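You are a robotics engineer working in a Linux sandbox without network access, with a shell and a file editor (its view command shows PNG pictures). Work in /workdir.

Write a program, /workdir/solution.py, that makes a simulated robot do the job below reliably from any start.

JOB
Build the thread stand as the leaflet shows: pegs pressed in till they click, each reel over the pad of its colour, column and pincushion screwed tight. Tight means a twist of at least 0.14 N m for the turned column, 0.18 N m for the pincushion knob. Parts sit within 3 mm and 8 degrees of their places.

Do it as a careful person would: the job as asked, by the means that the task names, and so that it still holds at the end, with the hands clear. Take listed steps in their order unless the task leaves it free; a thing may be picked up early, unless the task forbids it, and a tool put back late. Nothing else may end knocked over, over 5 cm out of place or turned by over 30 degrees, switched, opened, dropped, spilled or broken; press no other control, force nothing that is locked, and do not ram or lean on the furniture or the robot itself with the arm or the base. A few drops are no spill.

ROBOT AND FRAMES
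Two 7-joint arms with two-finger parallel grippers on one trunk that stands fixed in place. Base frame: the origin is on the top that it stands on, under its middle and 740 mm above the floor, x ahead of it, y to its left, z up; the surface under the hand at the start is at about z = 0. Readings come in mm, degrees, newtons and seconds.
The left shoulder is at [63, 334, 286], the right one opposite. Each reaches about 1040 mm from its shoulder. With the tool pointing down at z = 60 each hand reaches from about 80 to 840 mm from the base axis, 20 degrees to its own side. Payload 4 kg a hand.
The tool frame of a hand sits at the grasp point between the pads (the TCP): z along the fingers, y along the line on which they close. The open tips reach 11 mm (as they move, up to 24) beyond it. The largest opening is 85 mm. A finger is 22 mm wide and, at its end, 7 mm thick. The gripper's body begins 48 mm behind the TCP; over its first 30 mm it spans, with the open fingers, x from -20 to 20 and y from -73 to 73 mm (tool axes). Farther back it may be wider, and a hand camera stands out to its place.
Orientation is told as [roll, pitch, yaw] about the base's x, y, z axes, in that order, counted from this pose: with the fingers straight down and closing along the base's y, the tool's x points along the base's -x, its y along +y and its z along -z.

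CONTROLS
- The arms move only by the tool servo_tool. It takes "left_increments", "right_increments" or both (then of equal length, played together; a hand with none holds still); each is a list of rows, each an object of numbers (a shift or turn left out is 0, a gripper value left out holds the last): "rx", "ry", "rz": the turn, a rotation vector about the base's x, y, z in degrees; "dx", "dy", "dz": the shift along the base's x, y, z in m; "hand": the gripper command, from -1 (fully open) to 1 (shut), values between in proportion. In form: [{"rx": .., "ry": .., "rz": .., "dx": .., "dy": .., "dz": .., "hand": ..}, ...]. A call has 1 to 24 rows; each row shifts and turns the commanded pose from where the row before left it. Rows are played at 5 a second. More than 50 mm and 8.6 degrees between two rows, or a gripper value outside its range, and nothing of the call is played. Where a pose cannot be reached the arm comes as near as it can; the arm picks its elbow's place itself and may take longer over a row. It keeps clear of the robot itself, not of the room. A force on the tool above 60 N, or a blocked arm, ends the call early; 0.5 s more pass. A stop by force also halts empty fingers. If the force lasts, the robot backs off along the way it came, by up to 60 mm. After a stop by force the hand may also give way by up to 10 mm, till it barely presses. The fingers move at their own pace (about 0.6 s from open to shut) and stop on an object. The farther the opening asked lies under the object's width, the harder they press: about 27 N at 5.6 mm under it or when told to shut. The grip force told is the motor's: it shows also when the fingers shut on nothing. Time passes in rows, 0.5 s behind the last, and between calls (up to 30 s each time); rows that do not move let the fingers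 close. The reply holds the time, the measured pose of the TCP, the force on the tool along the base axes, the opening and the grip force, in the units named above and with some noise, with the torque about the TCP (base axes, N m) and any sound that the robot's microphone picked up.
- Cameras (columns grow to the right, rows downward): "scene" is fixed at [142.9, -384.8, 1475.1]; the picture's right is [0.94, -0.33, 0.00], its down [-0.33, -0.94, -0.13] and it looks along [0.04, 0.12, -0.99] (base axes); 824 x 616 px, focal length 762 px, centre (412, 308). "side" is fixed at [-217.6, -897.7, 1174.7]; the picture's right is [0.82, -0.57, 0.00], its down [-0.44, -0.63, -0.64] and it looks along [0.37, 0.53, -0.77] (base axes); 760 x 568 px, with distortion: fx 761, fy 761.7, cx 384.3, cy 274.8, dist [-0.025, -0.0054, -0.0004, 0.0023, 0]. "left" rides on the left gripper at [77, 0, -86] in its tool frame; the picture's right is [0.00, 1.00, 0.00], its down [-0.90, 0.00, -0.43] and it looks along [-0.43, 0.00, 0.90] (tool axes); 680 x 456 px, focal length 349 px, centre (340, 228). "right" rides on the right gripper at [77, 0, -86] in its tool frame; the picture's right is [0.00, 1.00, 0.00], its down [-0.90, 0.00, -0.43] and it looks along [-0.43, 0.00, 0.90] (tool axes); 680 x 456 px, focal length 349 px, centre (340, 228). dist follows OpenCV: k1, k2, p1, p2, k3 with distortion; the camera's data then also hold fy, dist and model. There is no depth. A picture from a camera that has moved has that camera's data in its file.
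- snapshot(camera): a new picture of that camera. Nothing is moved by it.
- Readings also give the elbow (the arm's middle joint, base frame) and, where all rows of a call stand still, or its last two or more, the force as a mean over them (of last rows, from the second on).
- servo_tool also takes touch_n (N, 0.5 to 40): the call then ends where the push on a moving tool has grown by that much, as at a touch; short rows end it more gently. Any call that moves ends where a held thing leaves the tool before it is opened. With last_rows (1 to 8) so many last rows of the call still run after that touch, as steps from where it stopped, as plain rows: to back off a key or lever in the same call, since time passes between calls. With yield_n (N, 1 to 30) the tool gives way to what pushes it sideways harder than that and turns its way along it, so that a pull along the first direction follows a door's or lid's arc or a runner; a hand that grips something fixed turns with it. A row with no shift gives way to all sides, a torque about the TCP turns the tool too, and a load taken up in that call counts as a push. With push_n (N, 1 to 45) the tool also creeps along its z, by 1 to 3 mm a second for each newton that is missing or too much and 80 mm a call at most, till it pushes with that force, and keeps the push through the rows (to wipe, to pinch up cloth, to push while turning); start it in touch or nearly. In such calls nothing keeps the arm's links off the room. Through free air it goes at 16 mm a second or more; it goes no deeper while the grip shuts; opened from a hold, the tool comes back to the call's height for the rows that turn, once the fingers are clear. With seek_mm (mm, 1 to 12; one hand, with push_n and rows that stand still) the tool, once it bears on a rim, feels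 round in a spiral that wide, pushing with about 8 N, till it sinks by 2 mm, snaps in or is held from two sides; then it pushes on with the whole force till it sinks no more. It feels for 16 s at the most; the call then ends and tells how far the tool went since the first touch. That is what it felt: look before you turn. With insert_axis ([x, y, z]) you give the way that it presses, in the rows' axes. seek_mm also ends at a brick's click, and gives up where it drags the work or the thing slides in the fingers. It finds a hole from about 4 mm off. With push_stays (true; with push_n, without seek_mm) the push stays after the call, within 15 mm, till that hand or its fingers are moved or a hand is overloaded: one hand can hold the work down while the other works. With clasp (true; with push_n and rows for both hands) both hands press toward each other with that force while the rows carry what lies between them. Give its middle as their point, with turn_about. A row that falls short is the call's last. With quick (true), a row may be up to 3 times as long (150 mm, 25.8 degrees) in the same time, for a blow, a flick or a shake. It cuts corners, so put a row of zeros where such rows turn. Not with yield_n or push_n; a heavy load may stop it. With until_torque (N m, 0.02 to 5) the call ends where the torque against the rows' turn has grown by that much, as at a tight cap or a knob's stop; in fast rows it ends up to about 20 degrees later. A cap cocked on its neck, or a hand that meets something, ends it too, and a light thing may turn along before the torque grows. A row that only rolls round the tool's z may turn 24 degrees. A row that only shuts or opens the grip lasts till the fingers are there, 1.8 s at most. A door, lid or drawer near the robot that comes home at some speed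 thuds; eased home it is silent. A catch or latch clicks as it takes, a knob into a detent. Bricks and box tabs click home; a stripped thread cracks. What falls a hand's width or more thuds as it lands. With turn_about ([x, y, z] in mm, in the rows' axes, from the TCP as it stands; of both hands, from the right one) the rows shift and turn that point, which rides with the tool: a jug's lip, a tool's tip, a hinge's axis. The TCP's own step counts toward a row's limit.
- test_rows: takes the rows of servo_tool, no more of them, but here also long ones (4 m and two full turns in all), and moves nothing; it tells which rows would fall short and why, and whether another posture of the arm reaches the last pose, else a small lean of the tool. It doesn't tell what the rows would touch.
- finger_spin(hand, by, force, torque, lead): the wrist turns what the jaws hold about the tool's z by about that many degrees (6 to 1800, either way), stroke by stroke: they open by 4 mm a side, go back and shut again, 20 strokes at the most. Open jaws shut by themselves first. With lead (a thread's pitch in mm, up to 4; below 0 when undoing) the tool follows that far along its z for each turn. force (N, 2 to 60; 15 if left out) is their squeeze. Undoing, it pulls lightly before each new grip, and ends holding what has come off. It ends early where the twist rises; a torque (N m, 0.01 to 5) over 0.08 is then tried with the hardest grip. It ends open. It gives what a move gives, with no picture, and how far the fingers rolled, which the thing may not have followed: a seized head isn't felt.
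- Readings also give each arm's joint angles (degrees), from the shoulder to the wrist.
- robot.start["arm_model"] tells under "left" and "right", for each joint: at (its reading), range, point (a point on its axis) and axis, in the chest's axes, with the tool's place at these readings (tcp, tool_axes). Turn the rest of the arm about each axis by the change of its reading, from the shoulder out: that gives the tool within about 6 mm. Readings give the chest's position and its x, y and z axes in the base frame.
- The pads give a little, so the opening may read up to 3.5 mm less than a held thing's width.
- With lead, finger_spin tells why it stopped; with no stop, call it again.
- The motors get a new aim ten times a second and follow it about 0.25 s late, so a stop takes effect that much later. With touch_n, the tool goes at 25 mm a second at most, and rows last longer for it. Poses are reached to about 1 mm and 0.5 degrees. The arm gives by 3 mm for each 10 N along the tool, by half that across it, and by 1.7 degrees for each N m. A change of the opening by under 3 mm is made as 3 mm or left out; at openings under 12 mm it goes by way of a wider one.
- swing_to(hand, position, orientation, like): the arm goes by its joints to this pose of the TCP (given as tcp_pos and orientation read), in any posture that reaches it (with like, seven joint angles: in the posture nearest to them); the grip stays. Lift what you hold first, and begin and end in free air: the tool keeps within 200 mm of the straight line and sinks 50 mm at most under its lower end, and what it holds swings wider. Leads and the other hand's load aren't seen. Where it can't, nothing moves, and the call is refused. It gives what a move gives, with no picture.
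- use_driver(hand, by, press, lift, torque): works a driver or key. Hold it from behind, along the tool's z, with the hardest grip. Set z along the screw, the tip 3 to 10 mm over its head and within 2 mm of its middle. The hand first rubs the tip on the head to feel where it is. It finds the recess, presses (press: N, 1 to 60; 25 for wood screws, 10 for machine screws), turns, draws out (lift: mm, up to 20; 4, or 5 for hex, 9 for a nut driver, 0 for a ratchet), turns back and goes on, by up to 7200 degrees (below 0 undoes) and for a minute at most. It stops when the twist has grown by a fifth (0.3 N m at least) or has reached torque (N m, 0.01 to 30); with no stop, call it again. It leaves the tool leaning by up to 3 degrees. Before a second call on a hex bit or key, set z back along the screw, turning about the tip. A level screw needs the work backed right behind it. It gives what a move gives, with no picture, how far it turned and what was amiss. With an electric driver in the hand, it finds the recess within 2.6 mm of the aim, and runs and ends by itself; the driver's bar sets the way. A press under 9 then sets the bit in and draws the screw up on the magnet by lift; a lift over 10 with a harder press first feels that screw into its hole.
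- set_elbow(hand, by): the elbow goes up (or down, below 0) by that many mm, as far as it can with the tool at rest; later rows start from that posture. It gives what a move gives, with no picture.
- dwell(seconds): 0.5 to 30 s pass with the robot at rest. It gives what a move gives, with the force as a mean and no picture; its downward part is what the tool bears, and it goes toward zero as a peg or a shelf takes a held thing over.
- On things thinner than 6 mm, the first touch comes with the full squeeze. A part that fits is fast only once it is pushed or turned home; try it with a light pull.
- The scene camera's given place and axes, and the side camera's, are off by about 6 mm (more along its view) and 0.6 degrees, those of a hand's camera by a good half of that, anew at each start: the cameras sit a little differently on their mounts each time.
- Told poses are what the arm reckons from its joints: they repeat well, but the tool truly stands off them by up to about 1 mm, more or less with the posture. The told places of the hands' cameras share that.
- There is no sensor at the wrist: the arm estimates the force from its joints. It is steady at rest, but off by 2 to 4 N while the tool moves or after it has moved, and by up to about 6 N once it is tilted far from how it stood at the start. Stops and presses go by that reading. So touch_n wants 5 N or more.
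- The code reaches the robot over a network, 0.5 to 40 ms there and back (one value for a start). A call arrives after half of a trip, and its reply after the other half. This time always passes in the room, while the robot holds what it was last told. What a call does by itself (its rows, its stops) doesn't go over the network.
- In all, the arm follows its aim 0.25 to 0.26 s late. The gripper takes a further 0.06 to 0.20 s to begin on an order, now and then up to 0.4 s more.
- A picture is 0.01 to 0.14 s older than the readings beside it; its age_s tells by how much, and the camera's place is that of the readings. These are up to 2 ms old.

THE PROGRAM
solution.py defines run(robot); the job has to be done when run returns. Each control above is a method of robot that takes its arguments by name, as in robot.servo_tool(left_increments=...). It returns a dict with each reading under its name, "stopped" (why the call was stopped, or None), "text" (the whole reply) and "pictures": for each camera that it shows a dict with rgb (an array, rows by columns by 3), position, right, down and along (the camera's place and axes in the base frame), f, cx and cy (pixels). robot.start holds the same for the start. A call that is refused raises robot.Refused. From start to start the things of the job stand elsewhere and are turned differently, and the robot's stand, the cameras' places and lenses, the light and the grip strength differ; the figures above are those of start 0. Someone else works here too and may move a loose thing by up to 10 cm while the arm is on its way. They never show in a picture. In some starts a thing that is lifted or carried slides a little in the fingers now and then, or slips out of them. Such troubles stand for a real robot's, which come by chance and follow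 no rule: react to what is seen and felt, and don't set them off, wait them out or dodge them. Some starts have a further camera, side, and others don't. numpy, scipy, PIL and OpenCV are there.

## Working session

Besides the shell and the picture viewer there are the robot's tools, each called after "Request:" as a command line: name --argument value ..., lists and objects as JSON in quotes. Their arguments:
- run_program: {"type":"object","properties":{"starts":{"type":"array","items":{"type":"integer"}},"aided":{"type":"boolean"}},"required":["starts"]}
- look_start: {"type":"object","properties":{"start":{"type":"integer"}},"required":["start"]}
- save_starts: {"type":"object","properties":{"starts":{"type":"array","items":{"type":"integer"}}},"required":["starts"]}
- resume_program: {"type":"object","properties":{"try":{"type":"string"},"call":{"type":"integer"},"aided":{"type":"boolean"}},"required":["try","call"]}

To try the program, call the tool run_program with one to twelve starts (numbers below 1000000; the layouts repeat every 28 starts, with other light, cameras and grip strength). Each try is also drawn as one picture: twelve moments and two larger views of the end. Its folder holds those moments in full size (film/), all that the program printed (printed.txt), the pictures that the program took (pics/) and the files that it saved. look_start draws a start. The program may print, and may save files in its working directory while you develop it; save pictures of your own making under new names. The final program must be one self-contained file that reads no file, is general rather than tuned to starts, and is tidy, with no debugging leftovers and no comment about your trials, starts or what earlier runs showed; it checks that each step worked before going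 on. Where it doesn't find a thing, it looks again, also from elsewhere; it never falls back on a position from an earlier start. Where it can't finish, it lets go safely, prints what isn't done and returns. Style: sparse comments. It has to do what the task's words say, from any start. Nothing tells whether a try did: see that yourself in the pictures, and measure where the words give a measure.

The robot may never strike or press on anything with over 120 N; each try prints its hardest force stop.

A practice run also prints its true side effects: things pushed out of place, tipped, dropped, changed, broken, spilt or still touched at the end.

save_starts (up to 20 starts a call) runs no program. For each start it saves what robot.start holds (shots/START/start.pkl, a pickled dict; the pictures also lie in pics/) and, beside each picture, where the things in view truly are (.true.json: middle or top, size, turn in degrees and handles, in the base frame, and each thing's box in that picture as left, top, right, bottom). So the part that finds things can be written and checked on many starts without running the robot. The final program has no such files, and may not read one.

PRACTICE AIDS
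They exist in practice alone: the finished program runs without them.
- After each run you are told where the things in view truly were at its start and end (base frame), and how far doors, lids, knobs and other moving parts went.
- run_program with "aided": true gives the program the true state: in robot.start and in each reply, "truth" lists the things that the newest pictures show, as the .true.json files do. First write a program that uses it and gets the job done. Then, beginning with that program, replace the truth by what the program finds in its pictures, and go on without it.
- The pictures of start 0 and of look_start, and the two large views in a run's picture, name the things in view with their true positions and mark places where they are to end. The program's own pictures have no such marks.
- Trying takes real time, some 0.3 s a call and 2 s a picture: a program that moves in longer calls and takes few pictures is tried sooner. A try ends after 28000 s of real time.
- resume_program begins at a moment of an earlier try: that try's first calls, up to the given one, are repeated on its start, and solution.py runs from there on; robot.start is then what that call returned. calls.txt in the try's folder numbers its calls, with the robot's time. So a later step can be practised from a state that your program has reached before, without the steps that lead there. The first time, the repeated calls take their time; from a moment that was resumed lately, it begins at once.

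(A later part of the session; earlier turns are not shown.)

```bash
cd /workdir/dev; sed -n 1,330p p5_job.py
```

```text
# ---------------------------------------------------------------- the job

INNER_STATIONS = ((360, 280, 0), (305, 280, 0), (360, 90, -15), (230, 90, -15))
OUTER_STATIONS = ((340, 500, 15), (200, 560, 10))
SURVEY_CHANGES = ((0, 0, 310, 0), (-25, -45, 265, 25), (-10, -20, 270, -25))
TIGHT_LEANS, SKEWS = (30, 37, 41, 45, 60, 75, 90, 120), (0, -18, 18, -34, 34)
TOUCH = 7.0
SETBACKS = 10


class Job:
    def __init__(self, robot):
        self.link, self.scene = Link(robot), Scene()
        self.arms = [Arm(self.link, name) for name in ('left', 'right')]
        self.eyes = {arm: Eye() for arm in self.arms}
        self.done, self.failed_grasps = [], set()
        self.surveys, self.setbacks, self.lost, self.last_seen = 0, 0, True, []

    # ------------------------------------------------------------ moving and looking

    def other(self, arm):
        return self.arms[arm is self.arms[0]]

    def parking(self, arm):
        wall = self.scene.ground.left if arm.side > 0 else -self.scene.ground.right
        turn = arm.side * np.degrees(np.arcsin(np.clip((wall - abs(arm.shoulder[1]) - 110) / 385, -0.15, 0.8)))
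        return upright(arm.shoulder * [1, 1, 0] + 280 * flat(turn) + UP * 270, turn)

    def room(self, arm, without=None, snug=False):
        other, things = self.other(arm), self.scene.things() + [Thing('plinth', PLINTH, post) for post in arm.posts if snug]
        return Room(arm, self.scene.ground, trunk(self.arms, snug) + other.body(self.parking(other)), things, without)

    def park(self, arm):
        if not arm.parked:
            opening = None if arm.held else 14.0
            arm.travel(self.route(arm, self.parking(arm), opening) or arm.arc(arm.aim, self.parking(arm)), opening)
            arm.straighten()
            arm.parked = True

    def route(self, arm, pose, opening=None):
        width = arm.held.shape.width if arm.held else max(arm.opening, opening or 0)
        return self.room(arm).route(arm.aim, pose, width, arm.held)

    def go(self, arm, pose, opening=None, onward=()):
        """Travels to the pose, if there is a free way there and the arm can follow it and the onward poses."""
        self.park(self.other(arm))
        arm.straighten()
        poses = self.route(arm, pose, opening)
        if poses is None or not arm.can_follow(poses + list(onward)):
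            return False
        arm.travel(poses, opening)
        return True

    def look(self, arm):
        picture = self.link.call('snapshot', camera=arm.name)['pictures'][arm.name]
        bodies = trunk(self.arms) + self.other(arm).body() + [thing.cloud() for thing in self.load(arm)]
        return View(picture, self.eyes[arm], arm.pose, float(arm.read('width')), bodies)

    @staticmethod
    def load(arm):
        return [arm.held.carried(arm.pose)] if arm.held else []

    def unfold(self):
        """Brings both hands before their shoulders, the outer one first."""
        for arm in sorted(self.arms, key=lambda arm: -arm.side * arm.pose[0][1]):
            rest = upright([360, 280 * arm.side, 310], 0)
            p, R = arm.aim
            arm.follow(arm.line(arm.aim, (np.array([min(p[0], 370), p[1], 310]), R)))
            turn = heading(rest[0] - arm.shoulder) - heading(arm.aim[0] - arm.shoulder)
            arm.follow(arm.arc(arm.aim, (rest[0], about(UP, turn) @ R)))
            arm.swing(rest)

    def sweep(self, arm, stations):
        dx, dy, height, roll = SURVEY_CHANGES[self.surveys % len(SURVEY_CHANGES)]
        views = []
        for x, y, turn in stations:
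            pose = upright([x + dx, arm.side * (y + dy), height], arm.side * turn + roll)
            if np.isfinite(arm.strain(*pose)):
                arm.straighten()
                if self.scene.foot and arm.aim[0][2] < 250:
                    arm.travel(self.route(arm, pose) or arm.arc(arm.aim, pose))
                arm.travel(arm.arc(arm.aim, pose), None if arm.held else JAW_SPAN)
                views.append(self.look(arm))
                note_tints(views[-1])
        return views

    def look_round(self, arm, point):
        """Close views of a place, with the hand turned three ways."""
        views, outward = [], heading(point - arm.shoulder)
        for roll, height in ((0, 230), (-75, 170), (75, 155)):
            for out, lift in itertools.product((10, 45, 80, -50), (0, 70)):
                pose = upright(point * [1, 1, 0] + out * flat(outward) + UP * (height + lift), outward + roll)
                if np.isfinite(arm.strain(*pose)) and self.go(arm, pose, None if arm.held else JAW_SPAN):
                    views.append(self.look(arm))
                    break
        return views

    def survey(self):
        """Looks over the whole table and finds the foot and every part that is still loose."""
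        scene, views = self.scene, []
        for arm in sorted(self.arms, key=lambda arm: (arm.parked, arm.side * arm.pose[0][1])):
            views += self.sweep(arm, INNER_STATIONS[::-1])
        scene.ground = Ground(views, scene.ground)
        for arm, wall in zip(self.arms, (scene.ground.left, -scene.ground.right)):
            try:
                views += self.sweep(arm, [(x, min(y, wall - 140), turn) for x, y, turn in OUTER_STATIONS if wall > 560])
            except Stopped:
                scene.ground.felt[arm.side > 0] = arm.pose[0][1] + 60 * arm.side
                raise
        scene.ground = Ground(views, scene.ground)
        self.surveys += 1
        if not scene.find_foot(views):
            raise Trouble('the foot is not to be seen')
        for arm in self.arms:
            if not self.eyes[arm].trim.any():
                self.calibrate(arm)
        scene.ground.fit_boards(views)
        self.find_parts(views)
        self.lost = False

    def find_parts(self, views):
        """Finds the loose parts, and looks closer where those needed next are doubtful or may be hidden."""
        scene, visited = self.scene, []
        wanted = [step.name for step in STEPS if step not in scene.mounted]
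        for arm in self.arms:
            if arm.held:
                wanted.remove(arm.held.name)
        needed = [name for name in wanted if name in [step.name for step in scene.open_steps()]]
        for _ in range(3):
            found = [sighting for sighting in scene.find_parts(views, wanted) if sighting.part.name in needed]
            places = [sighting.part.middle for sighting in found if not sighting.clear and sighting.support < 0.78]
            if len(found) < len(needed):
                places += [scene.foot.base, *self.last_seen]
            count = len(views)
            for place in places:
                if all(gap(place, earlier) > 70 for earlier in visited):
                    visited.append(place)
                    arms = sorted(self.arms, key=lambda arm: abs(gap(place, arm.shoulder) - 430))
                    views += self.look_round(arms[0], place) or self.look_round(arms[1], place)
            if len(views) == count:
                break
        scene.adopt()

    def calibrate(self, arm):
        """Learns how the hand's camera sits, from close views of the foot."""
        views, eye = self.look_round(arm, self.scene.foot.base), self.eyes[arm]
        for slack in (7.0, 2.0):
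            foot, support, trim = self.scene.fitted_foot(self.scene.foot, views, slack=slack, trimmed=True)
            if len(views) < 2 or support < 0.5:
                eye.trim = np.zeros(6)
                raise Trouble(f'the {arm.name} camera could not be checked on the foot')
            self.scene.foot, eye.trim = foot, eye.trim + trim

    # ------------------------------------------------------------ picking up

    def free_spots(self, thing, most=10):
        """Free places on the table, spread out, the nearest to the thing first."""
        spots = self.scene.ground.spots()
        for other in self.scene.things(thing):
            spots = spots[gap(spots, other.middle) > other.shape.radius + 70]
        chosen = []
        for spot in spots[np.argsort(gap(spots, thing.middle))]:
            if all(gap(spot, other) > 70 for other in chosen) and min(gap(spot, arm.shoulder) for arm in self.arms) > 280:
                chosen.append(spot)
        return chosen[:most]

    def resting_places(self, thing, spots, drop=3.0):
        """The thing upright on each spot, and lying just over it in each direction."""
        stood = [thing.at(spot, UP) for spot in spots if thing.shape is not PEG]
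        laid = [lying(thing.name, thing.shape, turn) for turn in np.arange(0, 360, 45.0) if thing.shape.lies]
        return stood, [part.at(part.base + spot + UP * drop) for spot in spots for part in laid]

    def plans(self, step, thing):
        """Grasps with their targets: None for the stand, else a place from which the part can be taken better."""
        rooms = [self.room(arm, thing) for arm in self.arms]
        shape = thing.shape

        def leans(thing):
            return (30, 45, 60) if thing.tilt > 50 and shape.lies else shape.leans

        def grasps(thing):
            return [room.side_grasps(thing, leans(thing), shape.seats[:1]) for room in rooms]

        def transfers(grasps, thing, targets):
            found = [(cost + 0.5 * grasp.arm.parked, grasp, target)
                     for room, free in zip(rooms, grasps) for cost, grasp, target in room.transfers(free, thing, targets)]
            return [entry[1:] for entry in sorted(found, key=lambda entry: entry[0])]

        def direct(grasps, thing):
            found = [] if step.twist and thing.tilt > 50 else transfers(grasps, thing, [step.on(self.scene.foot, step.rest)])
            return [(grasp, None) for grasp, _ in found]

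        usual = grasps(thing)
        yield from direct(usual, thing)
        stood, laid = self.resting_places(thing, self.free_spots(thing))
        stood = [place for place in stood if direct(grasps(place), place)]
        yield from transfers(usual, thing, stood)
        snug = [self.room(arm, thing, snug=True) for arm in self.arms]
        if thing.tilt > 50:
            tight = [room.side_grasps(thing, TIGHT_LEANS, shape.seats, SKEWS) + room.end_grasps(thing) for room in snug]
        else:
            tight = [room.side_grasps(thing, shape.leans, shape.seats, (0, 7.5)) for room in snug]
        yield from transfers(tight, thing, stood) + direct(tight, thing)
        for place in laid if any(tight) else []:
            then = grasps(place)
            if direct(then, place) or transfers(then, place, stood):
                yield from transfers(tight, thing, [place])

    def clearings(self, thing, stuck):
        """Grasps with targets that take a standing part away from one that cannot be reached."""
        stood, _ = self.resting_places(thing, [spot for spot in self.free_spots(thing, 16) if gap(spot, stuck.middle) > 170])
        for room in (self.room(arm, thing) for arm in self.arms):
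            grasps = room.side_grasps(thing, thing.shape.leans, thing.shape.seats[:1])
            yield from (entry[1:] for entry in room.transfers(grasps, thing, stood))

    def options(self, step):
        """Parts with grasps and targets: the step's own, then those that stand in their way."""
        scene = self.scene
        parts = [part for part in scene.loose if part[0].name == step.name]
        for part in sorted(parts, key=lambda part: (not scene.on_foot(part[0]), part[0].tilt > 50, gap(part[0].base, scene.foot.base))):
            yield from ((part, *plan) for plan in self.plans(step, part[0]))
        for stuck, *_ in parts:
            for part in sorted(scene.loose, key=lambda part: gap(part[0].middle, stuck.middle)):
                if part not in parts and part[0].tilt < 20 and gap(part[0].middle, stuck.middle) < 130:
                    yield from ((part, *plan) for plan in self.clearings(part[0], stuck))
        self.lost = True
        raise Trouble(f'the {step.name} is ' + ('out of reach' if parts else 'not to be seen'))

    def fetch(self, step):
        """Picks up the step's part in a way that lets it be fitted."""
        for _ in range(6):
            arm, target = self.pick_up(step)
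            if target is None:
                return arm
            if not self.put_down(arm, target):
                self.put_aside(arm)
        raise Trouble(f'the {step.name} does not come to lie so that it can be fitted')

    def pick_up(self, step):
        for part, grasp, target in self.options(step):
            key = step, grasp.arm.name, grasp.flip, grasp.seat, grasp.spin, grasp.lean, grasp.skew, tuple(part[0].middle // 30)
            if key in self.failed_grasps:
                continue
            arm, pose = grasp.arm, grasp.pose(part[0], self.scene.ground)
            if arm.by_post(pose[0]) and abs(arm.opening - grasp.gape) > 3:
                # The arm judges its room beside the robot by the present opening.
                arm.jaws(grasp.gape)
            if self.go(arm, (pose[0] + arm.way(pose) * rise(part[0]), pose[1]), grasp.gape, [pose]):
                self.last_seen = [part[0].middle]
                self.close_in(grasp, part)
                self.failed_grasps.add(key)
                self.take(grasp, part)
                self.failed_grasps.remove(key)
                return arm, target

    def close_in(self, grasp, part):
        """Looks at the part from just above its grasp, until the hand stands right."""
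        arm, scene = grasp.arm, self.scene
        for _ in range(3):
            view, near = self.look(arm), [thing for thing in scene.near(part[0]) if thing not in part and thing.shape is not SOCKET]
            things, support = best_refit(part, view, near)
            if support < (0.6 if part[0].shape is PEG else 0.5) or likeness(things[:1], [view], scene.ground, near + things[1:])[0] < 0:
                self.lost = True
                raise Trouble(f'the {part[0].name} is not where it was')
            part[:] = [scene.ground.bearing(things[0])] + things[1:]
            pose = grasp.pose(part[0], scene.ground)
            hover = pose[0] + arm.way(pose) * rise(part[0]), pose[1]
            near_enough = np.linalg.norm(hover[0] - arm.aim[0]) < 4 and np.linalg.norm(rotvec(hover[1] @ arm.aim[1].T)) < 3
            arm.travel(arm.line(arm.aim, hover))
            if near_enough:
                return

    def take(self, grasp, part):
        arm, thing, scene = grasp.arm, part[0], self.scene
        pose, hover = grasp.pose(thing, scene.ground), arm.aim
        self.lost = True
        if arm.follow(arm.line(arm.aim, pose), touch_n=TOUCH) and np.linalg.norm(arm.pose[0] - pose[0]) > 3:
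            raise Trouble(f'the fingers met something on the way to the {thing.name}')
        arm.settle(pose, np.zeros(3), 0.5)
        if grasp.shape is PEG and thing.tilt > 50 and arm.follow(arm.line(arm.aim, arm.shifted(-UP * 3), step=0.5), touch_n=5.0):
            arm.follow([arm.shifted(UP * 0.8)])
        if not arm.grips(grasp.shape, arm.jaws(0.0)):
            raise Trouble(f'the fingers did not get hold of the {thing.name}')
        arm.held = grasp.hold(thing, arm.pose)
        scene.loose.remove(part)
        scene.sockets += part[1:]
        arm.travel(arm.line(arm.aim, arm.shifted(hover[0] - pose[0]), step=25.0))
        self.lost = False
        self.check_hold(arm)

    def check_hold(self, arm):
        if not arm.grips(arm.held.shape, arm.read('width')):
            name, arm.held, self.lost = arm.held.name, None, True
            raise Trouble(f'the {name} slipped out of the fingers')

    # ------------------------------------------------------------ putting down

    def carry(self, arm, target, clearance):
        """Brings the held part over the target; returns the hand's spin about it."""
        for _, spin, pose in self.room(arm).placings(arm.held, target):
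            if self.go(arm, (pose[0] + UP * clearance, pose[1]), onward=[pose]):
                self.check_hold(arm)
                return spin
        return None

    def let_go(self, arm):
        shape, arm.held = arm.held.shape, None
        arm.jaws(Grasp.opening(shape))
        arm.aim = arm.pose

    def withdraw(self, arm, height=70.0):
        arm.travel(arm.line(arm.aim, arm.shifted(arm.way(arm.aim) * height), step=25.0))

    def put_down(self, arm, target):
        """Sets the held part on a free place of the table, if there is a way there."""
        spin = self.carry(arm, target, 45.0)
        if spin is None:
            return False
        if arm.held.shape is arm.held.shape.plain:
            held, support = fit_held(arm.held, self.look(arm))
            arm.held = held if support > 0.5 else arm.held
        pose = set_down(arm.held, target, spin)
        arm.travel(arm.line(arm.aim, (pose[0] + UP * 15, pose[1])))
        arm.follow(arm.line(arm.aim, (pose[0] - UP * 18, pose[1]), step=3.0), touch_n=5.0)
        self.check_hold(arm)
        self.let_go(arm)
        self.scene.loose.append([target.at(target.base - UP * target.cloud()[:, 2].min())])
        self.withdraw(arm)
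```

```bash
cd /workdir/dev; sed -n 330,600p p5_job.py
```

```text
        self.withdraw(arm)
        return True

    def put_aside(self, arm):
        """Gets rid of the held part: on a free place if there is a way to one, else on what lies below it."""
        thing = self.load(arm)[0]
        thing.shape = thing.shape.plain
        for drop in (3.0, 9.0, 18.0):
            if any(self.put_down(arm, place) for place in sum(self.resting_places(thing, self.free_spots(thing), drop), [])):
                return
        arm.follow(arm.line(arm.aim, arm.shifted(-UP * thing.cloud()[:, 2].min()), step=5.0), touch_n=5.0)
        self.let_go(arm)
        self.lost = True
        self.withdraw(arm)

    # ------------------------------------------------------------ fitting

    def aim_at(self, arm, step, touched):
        """Finds the foot and the held part in one picture."""
        view = self.look(arm)
        arm.held, support = fit_held(arm.held, view, touched)
        if support < 0.5:
            self.put_aside(arm)
            raise Trouble(f'the {step.name} lay askew in the fingers')
        if not self.scene.fit_foot(view, self.load(arm)):
            self.lost = True
            raise Trouble('the foot is not where it was')

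    def mount(self, arm, step):
        """Lowers the held part into its place."""
        scene = self.scene
        spin = self.carry(arm, step.on(scene.foot, step.rest), step.entry - step.rest + 25)
        if spin is None:
            self.put_aside(arm)
            raise Trouble(f'there is no way to bring the {step.name} to the stand')

        def pose_at(height):
            return set_down(arm.held, step.on(scene.foot, height), spin)

        def height(held=None):
            return (held or arm.held).carried(arm.pose).base[2] - scene.foot.base[2]

        def lower(to, touch):
            return arm.follow(arm.line(arm.aim, arm.shifted(UP * (to - height())), step=4.0), touch_n=touch)

        def felt(held):
            """The hold, slid so that the part's end lies at the height of the entry."""
            return held.at(held.base + arm.pose[1].T @ UP * (step.entry - 0.7 - height(held)))

        expected, entered = arm.held, max(step.entry - 6, step.rest + 2.5)
        self.aim_at(arm, step, False)
        if step.shape in (PEG, COLUMN, KNOB) and np.linalg.norm(arm.held.base - expected.base) > 2.5:
            # One picture cannot tell a slide from a tilt, so the part feels for its height beside the hole.
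            p, R = pose_at(step.entry + 20)
            arm.travel(arm.line(arm.aim, (p + 9 * R[:, 1], R)))
            arm.held = felt(expected) if lower(step.entry - 22, TOUCH) else expected
            arm.travel(arm.line(arm.aim, pose_at(step.entry + 25)))
            self.check_hold(arm)
            self.aim_at(arm, step, True)
        for attempt in range(4):
            arm.travel(arm.line(arm.aim, pose_at(step.entry + 20)))
            if not lower(step.entry + 3.5, TOUCH):
                arm.settle(pose_at(step.entry + 3.5), arm.held.base)
                lower(step.rest - 3, TOUCH)
            self.check_hold(arm)
            if height() > entered and attempt >= 2 and step.shape is not KNOB:
                arm.follow([arm.aim] * 4, push_n=10.0, seek_mm=5.0, insert_axis=[0, 0, -1])
            for _ in range(2):
                if step.rest + 1.5 < height() < max(step.entry - 2.5, entered):
                    lower(step.rest - 3, 2 * TOUCH)
            if height() < entered:
                scene.mounted[step] = step.rest
                return
            arm.held = felt(arm.held)
            arm.travel(arm.line(arm.aim, arm.shifted(UP * 25)))
            self.aim_at(arm, step, True)
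        self.put_aside(arm)
        raise Trouble(f'the {step} does not go in')

    def press(self, arm, step, force):
        """Presses the part down with the shut fingers."""
        thing = step.on(self.scene.foot, self.scene.mounted[step])
        aside, outward = 0.0 if step.shape is PEG else 12.0, heading(thing.base - arm.shoulder)
        for turn in sorted(SPINS, key=lambda turn: abs(wrap(turn - outward))):
            pose = upright(thing.top + UP * (tip_reach(0.0) + 3) + aside * flat(turn), turn)
            if self.go(arm, (pose[0] + UP * 25, pose[1]), 0.0, [pose]):
                arm.travel(arm.line(arm.aim, pose))
                arm.settle(pose, np.zeros(3), 0.5)
                arm.follow(arm.line(arm.aim, arm.shifted(-UP * 14), step=2.0), touch_n=TOUCH)
                # Under load the hand creeps away from its shoulder, which would jam a peg.
                arm.follow(arm.line(arm.aim, arm.shifted(-flat(outward) * force / 6), step=force / 72), push_n=force)
                arm.follow([arm.shifted(UP * 25)] * 2)
                arm.aim = arm.pose
                arm.travel(arm.line(arm.aim, (pose[0] + UP * 35, pose[1])), Grasp.opening(step.shape))
                return True
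        return False

    def click(self, arm, step):
        """Pushes the peg home, first as it is held, then from above."""
        if arm.held:
            if not self.link.clicked:
                arm.follow(arm.line(arm.aim, arm.shifted(-UP * 8), step=2.0))
            self.let_go(arm)
            self.withdraw(arm)
        for force in (30.0, 44.0, 44.0):
            if not self.link.clicked:
                self.check_seat(arm, step)
                arm = next((arm for arm in (arm, self.other(arm)) if self.press(arm, step, force)), arm)
        if not self.link.clicked:
            del self.scene.mounted[step]
            self.lost = True
            raise Trouble(f'the {step} has not clicked')

    def regrip(self, arm, step):
        """Puts open fingers round the part, on its axis; returns the arm that could."""
        for arm in (arm, self.other(arm)):
            thing = step.on(self.scene.foot, self.scene.mounted[step])
            for turn in heading(thing.base - arm.shoulder) + np.array([0, 36, -36]):
                seat = UP * (step.shape.seats[0] + tip_reach(step.shape.width) - 12)
                pose = upright(thing.base + seat, turn)
                if self.go(arm, (pose[0] + UP * 70, pose[1]), step.shape.width + 14, [pose]):
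                    self.check_seat(arm, step)
                    pose = upright(step.on(self.scene.foot, self.scene.mounted[step]).base + seat, turn)
                    arm.travel(arm.line(arm.aim, (pose[0] + UP * 60, pose[1])))
                    if arm.follow(arm.line(arm.aim, pose), touch_n=TOUCH):
                        raise Trouble(f'the fingers met something on the way to the {step}')
                    arm.settle(pose, np.zeros(3))
                    return arm
        raise Trouble(f'the {step} cannot be reached from above')

    def screw(self, arm, step):
        """Turns the part until its twist is reached and it is seen to be down."""
        held = arm.held
        if held and (angle(held.axis, -UP) > 2 or abs(held.base[0]) > 1.2):
            self.let_go(arm)
            self.withdraw(arm)
        if not arm.held:
            arm = self.regrip(arm, step)
        arm.held, tight = None, False
        for _ in range(5):
            reply = arm.spin(by=720, lead=PITCH, torque=step.twist)
            tight = 'torque asked for' in reply['text']
            if tight or arm.opening < 5:
                break
        self.withdraw(arm)
        arm.unwind()
        self.scene.mounted[step] = step.home
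        self.check_seat(arm, step)
        if not tight or self.scene.mounted[step] != step.home:
            raise Trouble(f'the {step} is not screwed tight')

    def check_seat(self, arm, step):
        """Sees that the part sits in its place, and how high."""
        scene, view = self.scene, self.look(arm)
        if not scene.fit_foot(view, [step.on(scene.foot, scene.mounted[step])], without=step):
            self.lost = True
            raise Trouble('the foot is not where it was')
        thing, support = fit_height(step.on(scene.foot, step.home), view, scene.stand(without=step), step.entry - step.home)
        if support < 0.45:
            del scene.mounted[step]
            self.lost = True
            raise Trouble(f'the {step} is not in its place')
        height = thing.base[2] - scene.foot.base[2]
        scene.mounted[step] = step.home if height < step.home + 2.8 else height

    def install(self, step):
        scene = self.scene
        for arm in self.arms:
            if arm.held and (arm.held.name != step.name or self.setbacks > 1):
                self.put_aside(arm)
        arm = next((arm for arm in self.arms if arm.held), None)
        if step not in scene.mounted:
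            arm = arm or self.fetch(step)
            self.link.clicked = False
            self.mount(arm, step)
        elif arm is None:
            arm = self.view_stand(step)
        if step.shape is PEG:
            self.click(arm, step)
        elif step.twist:
            self.screw(arm, step)
        else:
            if arm.held:
                self.let_go(arm)
                self.withdraw(arm)
            self.check_seat(arm, step)
            if scene.mounted[step] != step.home:
                self.press(arm, step, 12.0)
                raise Trouble(f'the {step} is not down')

    def view_stand(self, step):
        """Brings a hand over the step's place."""
        top = step.on(self.scene.foot, step.home).top
        for arm in sorted(self.arms, key=lambda arm: arm.parked):
            if self.go(arm, upright(top + UP * 80, heading(top - arm.shoulder)), Grasp.opening(step.shape)):
                return arm
        raise Trouble('the stand cannot be reached')

    # ------------------------------------------------------------ the whole

    def recover(self):
        """Brings the hands up into free air, as far as they reach."""
        for arm in self.arms:
            arm.aim = arm.pose
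            if arm.held and not arm.grips(arm.held.shape, arm.read('width')):
                arm.held, self.lost = None, True
                self.last_seen.append(arm.aim[0])
            if arm.aim[0][2] < 220:
                if not arm.held and arm.read('grasp_force') > 5:
                    arm.jaws(min(float(arm.read('width')) + 12, JAW_SPAN))
                lifts = [arm.shifted(arm.way(arm.aim) * s) for s in np.linspace(0, min(220 - arm.aim[0][2], 110), 12)]
                top = next((pose for pose in lifts[::-1] if np.isfinite(arm.strain(*pose))), lifts[5])
                arm.follow(arm.line(arm.aim, top, step=25.0) + [top])
                arm.aim = arm.pose
            arm.unwind()

    def next_step(self, queue):
        """A step that is under way, else one whose part has come to lie on the foot, else the first."""
        held = [arm.held.name for arm in self.arms if arm.held]
        in_the_way = [part[0].name for part in self.scene.loose if self.scene.on_foot(part[0])]
        return max(queue, key=lambda step: (step in self.scene.mounted, step.name in held, step.name in in_the_way))

    def build(self):
        self.unfold()
        for stage in STAGES:
            queue = list(stage)
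            while queue:
                step = queue[0]
                try:
                    if self.lost:
                        self.survey()
                    step = self.next_step(queue)
                    self.install(step)
                    self.done.append(step)
                    self.surveys = self.setbacks = 0
                    queue.remove(step)
                except (Trouble, self.link.robot.Refused) as trouble:
                    print(f'Setback: {trouble}.')
                    self.recover()
                    self.setbacks += 1
                    if self.setbacks > SETBACKS:
                        raise GiveUp(f'the {step} could not be fitted')
                    queue.append(queue.pop(queue.index(step)))

    def finish(self):
        """Puts down what is still held and takes the hands away."""
        for arm in self.arms:
            try:
                if arm.held:
                    self.put_aside(arm)
                if self.scene.foot:
                    self.park(arm)
            except (Trouble, GiveUp, self.link.robot.Refused) as trouble:
                print(f'While clearing the hands: {trouble}.')


def run(robot):
    job = Job(robot)
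    try:
        job.build()
    except GiveUp as reason:
        print(f'Giving up: {reason}.')
    job.finish()
    left = [str(step) for step in STEPS if step not in job.done]
    print('Not done: ' + ', '.join(left) + '.' if left else 'The thread stand is built.')
```

```bash
cd /workdir/dev; cat p2a_view.py; sed -n 1,200p p2b_find.py
```

```text
# ---------------------------------------------------------------- cameras

class Eye:
    """What is learnt about a hand's camera: how it sits off its told place, and its colour cast."""

    def __init__(self):
        self.trim = np.zeros(6)
        self.tints = np.zeros((160, 160))
        self.level = np.log(125.0)


class View:
    """A hand camera's picture. Its maps (clear, labels, odds) have half the picture's size."""

    def __init__(self, picture, eye, pose, opening, bodies):
        self.picture, self.eye, self.pose, self.opening = picture, eye, pose, opening
        self.rgb = picture['rgb']
        self.size = np.array(self.rgb.shape[1::-1])
        self.told = np.column_stack([picture[k] for k in ('right', 'down', 'along')])
        fingers = [pose[0] + box_corners(corners) @ pose[1].T for corners in self.hand()]
        self.clear = ~self.silhouette(fingers + bodies, 3)
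        self.clear[[0, -1]] = self.clear[:, [0, -1]] = False
        self.labels = self.odds = None

    def silhouette(self, bodies, border):
        mask = np.zeros(self.size[::-1] // 2, np.uint8)
        for body in bodies:
            body = body[(body - self.picture['position']) @ self.told[:, 2] > 10]
            if len(body) > 2:
                cv2.fillConvexPoly(mask, cv2.convexHull((self.project(body) // 2).astype(np.int32)), 1)
        return cv2.dilate(mask, np.ones((border, border), np.uint8)).astype(bool)

    def hand(self):
        low, high = hand_boxes(self.opening, max(self.opening - 2.5, 0))
        return [np.array([a, b]) * [1, side, 1] for a, b in zip(low[:4], high[:4]) for side in (1, -1)]

    def camera(self, trim=0.0):
        trim = self.eye.trim + trim
        return self.picture['position'] + self.told @ trim[:3], self.told @ Rotation.from_rotvec(trim[3:], degrees=True).as_matrix()

    def project(self, points, trim=0.0):
        place, axes = self.camera(trim)
        q, lens = (points - place) @ axes, self.picture
        x, y = (np.clip(q[..., i] / np.maximum(q[..., 2], 1), -5, 5) for i in (0, 1))
        if lens.get('dist') is not None:
            k1, k2, p1, p2, k3 = lens['dist']
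            r2 = np.minimum(x * x + y * y, 2)
            k = 1 + r2 * (k1 + r2 * (k2 + r2 * k3))
            x, y = x * k + 2 * p1 * x * y + p2 * (r2 + 2 * x * x), y * k + p1 * (r2 + 2 * y * y) + 2 * p2 * x * y
        return np.stack([x * lens['f'] + lens['cx'] - 0.5, y * lens.get('fy', lens['f']) + lens['cy'] - 0.5], -1)

    def below(self, height):
        """Where each pixel's ray meets a level plane."""
        place, axes = self.camera()
        rows, columns = 2 * np.indices(self.clear.shape, np.float32) + 1
        lens = self.picture
        rays = np.dstack([columns - lens['cx'], rows - lens['cy'], 0 * rows + lens['f']]) @ axes.T.astype(np.float32)
        return place.astype(np.float32) + rays * np.float32(place[2] - height) / np.maximum(-rays[..., 2:], 1)

    def cells(self, uv):
        """The maps' rows and columns at these picture points."""
        return tuple(np.moveaxis(np.clip((uv + 0.5) // 2, 0, self.size // 2 - 1).astype(int), -1, 0)[::-1])

    def sees(self, points, things):
        """Which points are in the picture and hidden by neither the hand nor the things."""
        place = self.camera()[0]
        uv = self.project(points)
        seen = ((uv > 4) & (uv < self.size - 5)).all(1)
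        start, rays = (place - self.pose[0]) @ self.pose[1], (points - place) @ self.pose[1]
        for corners in self.hand():
            cuts = (corners[:, None] - start) / np.where(abs(rays) < 1e-9, 1e-9, rays)
            enter, leave = cuts.min(0).max(1), cuts.max(0).min(1)
            seen &= ~((enter < leave) & (enter < 1) & (leave > 0))
        for thing in things:
            if seen.any():
                seen[seen] = ~thing.hides(points[seen], place)
        return seen

    def edges(self, uv, normals, reach):
        """Contrast along each normal, in steps of half a pixel."""
        steps = np.arange(-reach - 1, reach + 1.01, 0.5)
        across = normals[:, ::-1] * [1, -1]
        lines = (uv[:, None, None] + across[:, None, None] * np.array([-1.0, 0, 1])[:, None, None]
                 + normals[:, None, None] * steps[:, None]).astype(np.float32)
        colours = cv2.remap(self.rgb, lines.reshape(len(uv), -1, 2), None, cv2.INTER_CUBIC, borderMode=cv2.BORDER_REPLICATE)
        colours = colours.reshape(len(uv), 3, -1, 3).mean(1) @ np.array([[1 / 3, 1.3, 0], [1 / 3, -1.3, -1.3], [1 / 3, 0, 1.3]])
        change = colours[:, 4:] - colours[:, :-4]
        return steps[2:-2], np.linalg.norm(change, axis=2) / (colours[..., 0].mean(1, keepdims=True) + 25)


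def fit(build, spread, views, others=(), slack=3.0, trimmed=False):
    """Moves the things that build(x) gives until their contours lie on the pictures' edges.

    x starts at zero with the given spread; if trimmed, its last six numbers adjust the camera.
    Returns x, and the share of the contours that found an edge.
    """
    spread = np.array(spread, float)
    x, nudges = np.zeros(len(spread)), np.diag(np.full(len(spread), 0.05))
    for width in slack * np.array([1, 0.7, 0.45, 0.3, 0, 0]):
        variants = [(build(v), v[-6:] if trimmed else 0.0) for v in [x, *(x + nudges)]]
        things, trim = variants[0]
        found = []
        for view in views:
            place = view.camera(trim)[0]
            scale = view.picture['f'] / np.linalg.norm(things[0].middle - place)
            lines = [thing.contour(place, 5 / scale) for thing in things]
            points, tangents = (np.concatenate(column) for column in zip(*lines))
            seen = view.sees(points, [*things, *others])
            if seen.sum() < 8:
                continue
            uv = np.array([view.project(np.concatenate([new.base + (line[0] - old.base) @ align(old.axis, new.axis).T
                                                        for line, old, new in zip(lines, things, moved)])[seen], shift)
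                           for moved, shift in variants])
            normals = unit(view.project(points[seen] + tangents[seen] * 0.2, trim) - uv[0])[:, ::-1] * [1, -1]
            blur = max(width * scale, 1.0)
            steps, contrast = view.edges(uv[0], normals, np.ceil(2 * blur) + 1)
            inner = contrast[:, 1:-1]
            peaks = (inner >= contrast[:, :-2]) & (inner >= contrast[:, 2:])
            best = (peaks * np.sqrt(inner) * np.exp(-0.5 * (steps[1:-1] / blur) ** 2)).argmax(1) + 1
            before, at, after = (contrast[np.arange(len(best)), best + k] for k in (-1, 0, 1))
            miss = steps[best] + 0.25 * np.clip((after - before) / np.maximum(2 * at - before - after, 1e-6), -1, 1)
            strength = np.clip((at - 0.04) / 0.15, 0, 1) * peaks.any(1)
            found.append((((uv[1:] - uv[0]) * normals).sum(2).T / 0.05, miss, strength, np.full(len(miss), 0.6 * blur)))
        if not found:
            return x, 0.0
        slopes, miss, strength, scatter = (np.concatenate(column) for column in zip(*found))
        change = np.zeros(len(x))
        for _ in range(4):
            weights = strength / (scatter ** 2 + (miss - slopes @ change) ** 2) / 3
            firmness = slopes.T @ (slopes * weights[:, None]) + np.diag(spread ** -2)
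            change = np.linalg.solve(firmness, slopes.T @ (weights * miss) - x / spread ** 2)
        x = x + change
    return x, np.mean(np.minimum(2 * strength, 1) * (abs(miss - slopes @ change) < 1.0))


# ---------------------------------------------------------------- finding things

NAMES = list(MATERIALS)
CELL = 5.0
CELLS = np.moveaxis(np.mgrid[-80:640:CELL, -1000:1100:CELL, 0:1][..., 0], 0, -1)


def tones(view):
    soft = cv2.resize(view.rgb.astype(np.float32), view.clear.shape[::-1], interpolation=cv2.INTER_AREA) + 4
    return np.log(soft[..., 0] / soft[..., 1]), np.log(soft[..., 2] / soft[..., 1]), np.log(soft.mean(2))


def note_tints(view):
    """Counts the tints of the ground before the robot, from which the camera's cast follows."""
    a, b, _ = tones(view)
    ground = view.below(0)
    front = view.clear & (abs(ground[..., 0] - 220) < 200) & (abs(ground[..., 1]) < 450)
    view.eye.tints += np.histogram2d(a[front], b[front], 160, [[-0.8, 0.8]] * 2)[0]


def cast(eye):
    mass = np.sqrt(ndimage.gaussian_filter(eye.tints, 1.5))
    votes = sum(weight * ndimage.shift(mass, -100 * np.array(MATERIALS[name][:2]), order=1)
                for name, weight in (('table', 1.5), ('tray', 1), ('wood', 1)))[45:115, 45:115]
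    return (np.array(np.unravel_index(votes.argmax(), votes.shape)) - 34.5) / 100


def likelihoods(view):
    a, b, light = tones(view)
    a, b = (tone - np.float32(shift) for tone, shift in zip((a, b), cast(view.eye)))
    table = view.clear & (np.hypot(a - MATERIALS['table'][0], b - MATERIALS['table'][1]) < 0.03)
    if table.sum() > 1000:
        view.eye.level = np.median(light[table])
    light -= view.eye.level
    for a0, b0, light0, rich, hue, bright in MATERIALS.values():
        cos, sin = (float(f(np.arctan2(b0, a0))) for f in (np.cos, np.sin))
        da, db = a - a0, b - b0
        far = ((da * cos + db * sin) / rich) ** 2 + ((db * cos - da * sin) / hue) ** 2 + ((light - light0) / bright) ** 2
        yield (1 + far / 6) ** -4.5 / (rich * hue * bright) + 0.5


def labels(view):
    if view.labels is None:
        view.labels, best = np.zeros(view.clear.shape, np.uint8), 0
        for number, chance in enumerate(likelihoods(view)):
            view.labels[chance > best] = number
            best = np.maximum(best, chance)
    return view.labels


def odds(view, ground):
    """For each material and pixel, tenths of the log odds that it shows this material and not the ground."""
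    if view.odds is None:
        chances = np.array([chance.astype(np.float16) for chance in likelihoods(view)])
        table, tray, wood = (chances[NAMES.index(name)] for name in ('table', 'tray', 'wood'))
        bare = np.maximum(np.maximum(table, tray), wood * ground.on_board('wood', view.below(BOARD_TOP), 3))
        other = 0.8 * bare.astype(np.float32) + 0.2 * chances.mean(0, np.float32)
        view.odds = np.array([(10 * np.clip(np.log(chance / other), -2, 3) * view.clear).astype(np.int8) for chance in chances])
    return view.odds


def explain(things, views, ground):
    """Takes the colours of known things out of the odds, so that nothing else is found in them."""
    for view, thing in itertools.product(views, things):
        row, column = np.nonzero(view.silhouette([thing.cloud()], 5))
        shown = odds(view, ground)[:, row, column]
        own = np.maximum(shown[np.unique(thing.shape.patches[3])].max(0), 0)
        view.odds[:, row, column] = np.maximum(shown - own, np.minimum(shown, -3))


class Ground:
    """The table's side edges, the leaflet's lower edge and the two boards, as the views show them.

    The edges also keep what was seen earlier, and stay within any wall that a hand has felt.
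    """

    def __init__(self, views, earlier=None):
        votes, seen = np.zeros((len(NAMES), *CELLS.shape[:2])), np.zeros(CELLS.shape[:2])
        for view in views:
            cells = view.cells(view.project(CELLS + UP * BOARD_TOP / 2))
            votes += view.clear[cells] & (labels(view)[cells] == np.arange(len(NAMES))[:, None, None])
            seen += view.clear[cells]
        share = dict(zip(NAMES, votes / np.maximum(seen, 1)))
        x, y = CELLS[:, 0, 0], CELLS[0, :, 1]
        counts = dict(zip(NAMES, votes[:, (x > 40) & (x < 340)].sum(1)))
        table = counts['table'] > 2.3 * (counts['steel'] + counts['white'] + counts['white pad']) + 12
        strips, _ = ndimage.label(ndimage.binary_closing(ndimage.binary_opening(table, np.ones(4)) | (abs(y) < 380), np.ones(65)))
        span = [*y[strips == strips[y == 0]], *((earlier.right, earlier.left) if earlier else ())]
        self.felt = earlier.felt if earlier else [-np.inf, np.inf]
        self.right, self.left = np.clip([min(span), max(span)], *self.felt)
        inside = (CELLS[..., 1] > self.right) & (CELLS[..., 1] < self.left)
        self.boards = {}
        for name in ('tray', 'wood'):
            mask = ndimage.binary_fill_holes(ndimage.binary_closing(inside & (share[name] > 0.4), np.ones((3, 3))))
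            patches, count = ndimage.label(ndimage.binary_opening(mask, np.ones((10, 10))))
            if count:
                patch = CELLS[patches == 1 + np.bincount(patches.ravel())[1:].argmax()]
                middle, size, turn = cv2.minAreaRect(patch[:, :2].astype(np.float32))
                self.boards[name] = Board([*middle, 0], turn, np.array(size) + CELL)
        paper = ndimage.binary_closing(share['white pad'] + share['white'] + share['steel'] > 0.5, np.ones((1, 9)))
        rows = x[((paper & inside & (abs(CELLS[..., 1] - self.middle()) < 300)).sum(1) * CELL > 150) & (x > 250)]
        self.far = max(self.corners()[:, 0].max(), rows.min() - 25 if len(rows) else 0)

    def fit_boards(self, views):
        """Fits the boards, so far known from their colours, to the edges."""
        for name, rough in self.boards.items():
            def moved(x):
                return Board(rough.base + [x[0], x[1], 0], (rough.turn + 45) % 90 - 45 + x[2])

            x, support = fit(lambda x: [moved(x)], [6, 6, 2], views, slack=7.0)
            self.boards[name] = moved(x) if support > 0.55 else rough

    def corners(self):
        return np.concatenate([board.corners for board in self.boards.values()] or [[[300, 0]]])

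    def middle(self):
        return self.corners()[:, 1].mean()

    def on_board(self, name, points, margin):
        return self.boards[name].covers(points, margin) if name in self.boards else np.zeros(points.shape[:-1], bool)

    def height(self, points, margin=1.0):
        return BOARD_TOP * (self.on_board('tray', points, margin) | self.on_board('wood', points, margin))

    def bearing(self, thing):
        """The thing, raised if it seems to have sunk in."""
        cloud = thing.cloud()
        return thing.at(thing.base + UP * max((self.height(cloud, -4) - cloud[:, 2]).max() - 0.5, 0))

    def holds(self, points, margin=0.0):
        y = points[..., 1]
        return (points[..., 0] < self.far + 25 - margin) & (y > self.right + margin) & (y < self.left - margin)

    def spots(self):
        """Places on the bare table, away from its edges and the boards."""
        cells = CELLS[::5, ::5].reshape(-1, 3)
        return cells[self.holds(cells, 80) & (self.height(cells, 40) == 0) & (cells[:, 0] > 80)]


def evidence(things, view, ground, shifts, others=()):
    """The things' patches that the view shows: their area, and their summed odds at each shift along the ground."""
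    place = view.camera()[0]
    columns = []
    for thing in things:
        points, normals, areas, materials = thing.shape.patches
        axes = frame(thing.axis)
        points = thing.base + points @ axes.T
        facing = (unit(place - points) * (normals @ axes.T)).sum(1)
        columns.append([column[facing > 0.1] for column in (points, areas * facing, materials)])
    points, areas, materials = (np.concatenate(column) for column in zip(*columns))
    seen = view.sees(points, [*things, *others])
    middle = things[0].middle
    row, column = view.cells(view.project(points[seen]) + (view.project(middle + shifts) - view.project(middle))[:, None])
    return areas[seen].sum(), odds(view, ground)[materials[seen], row, column] @ areas[seen] / 10


def best_views(views, point, others, most=4):
    """The nearest views that show the point."""
    probes = point + 12 * np.concatenate([flat(np.arange(4) * 90.0), [UP]])
    shown = [(view.sees(probes, others).mean() / np.linalg.norm(view.camera()[0] - point), i) for i, view in enumerate(views)]
    return [views[i] for worth, i in sorted(shown, reverse=True)[:most] if worth > 0]


def likeness(things, views, ground, others=()):
    """The mean odds over what the views show of the things, and that area."""
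    area, total = np.sum([[area, total[0]] for area, total in
                          (evidence(things, view, ground, np.zeros((1, 3)), others) for view in views)], 0)
    return total / max(area, 1.0), area / len(views)


def seeds(shape, views, ground, others, margin):
    """Places where the views show the shape's chief material, on the ground or on top of other things."""
    found, region = np.zeros(CELLS.shape[:2]), ground.holds(CELLS, margin - 40)
    tops = np.zeros(found.shape)
    for other in others:
        tops = np.maximum(tops, other.cloud()[:, 2].max() * (gap(CELLS, other.middle) < other.shape.radius + 20))
    low = min(shape.radius, shape.height / 2)
    for height in {shape.height / 2, *np.arange(low, tops.max() + low + 1, max(1.5 * low, 8))}:
        cells = region & ((height <= tops + low) | (height == shape.height / 2))
        places, votes, seen = CELLS[cells] + UP * (ground.height(CELLS[cells], 0) + height)[:, None], 0.0, 0.5
        for view in views:
            pixels = view.cells(view.project(places))
            votes, seen = votes + np.maximum(odds(view, ground)[NAMES.index(shape.key)][pixels] - 5, 0), seen + view.clear[pixels]
        found[cells] = np.maximum(found[cells], votes / seen)
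    blur = max(shape.radius / 2, 3) / CELL
    found = ndimage.gaussian_filter(found, blur) - ndimage.gaussian_filter(found, 4 * blur)
    peaks = (found == ndimage.maximum_filter(found, 5)) & (found > 0.7) & ground.holds(CELLS, margin) & (CELLS[..., 0] > -50)
    places = CELLS[peaks][np.argsort(-found[peaks])]
    return places + UP * ground.height(places, 0)[:, None]


def surroundings(point, views, others):
    """The views that show the point best, and the things round it."""
    near = [other for other in others if gap(other.middle, point) < 160]
    return best_views(views, point, [other for other in near if other.shape is not DISC]), near


def best_posture(postures, seed, views, ground, near):
```

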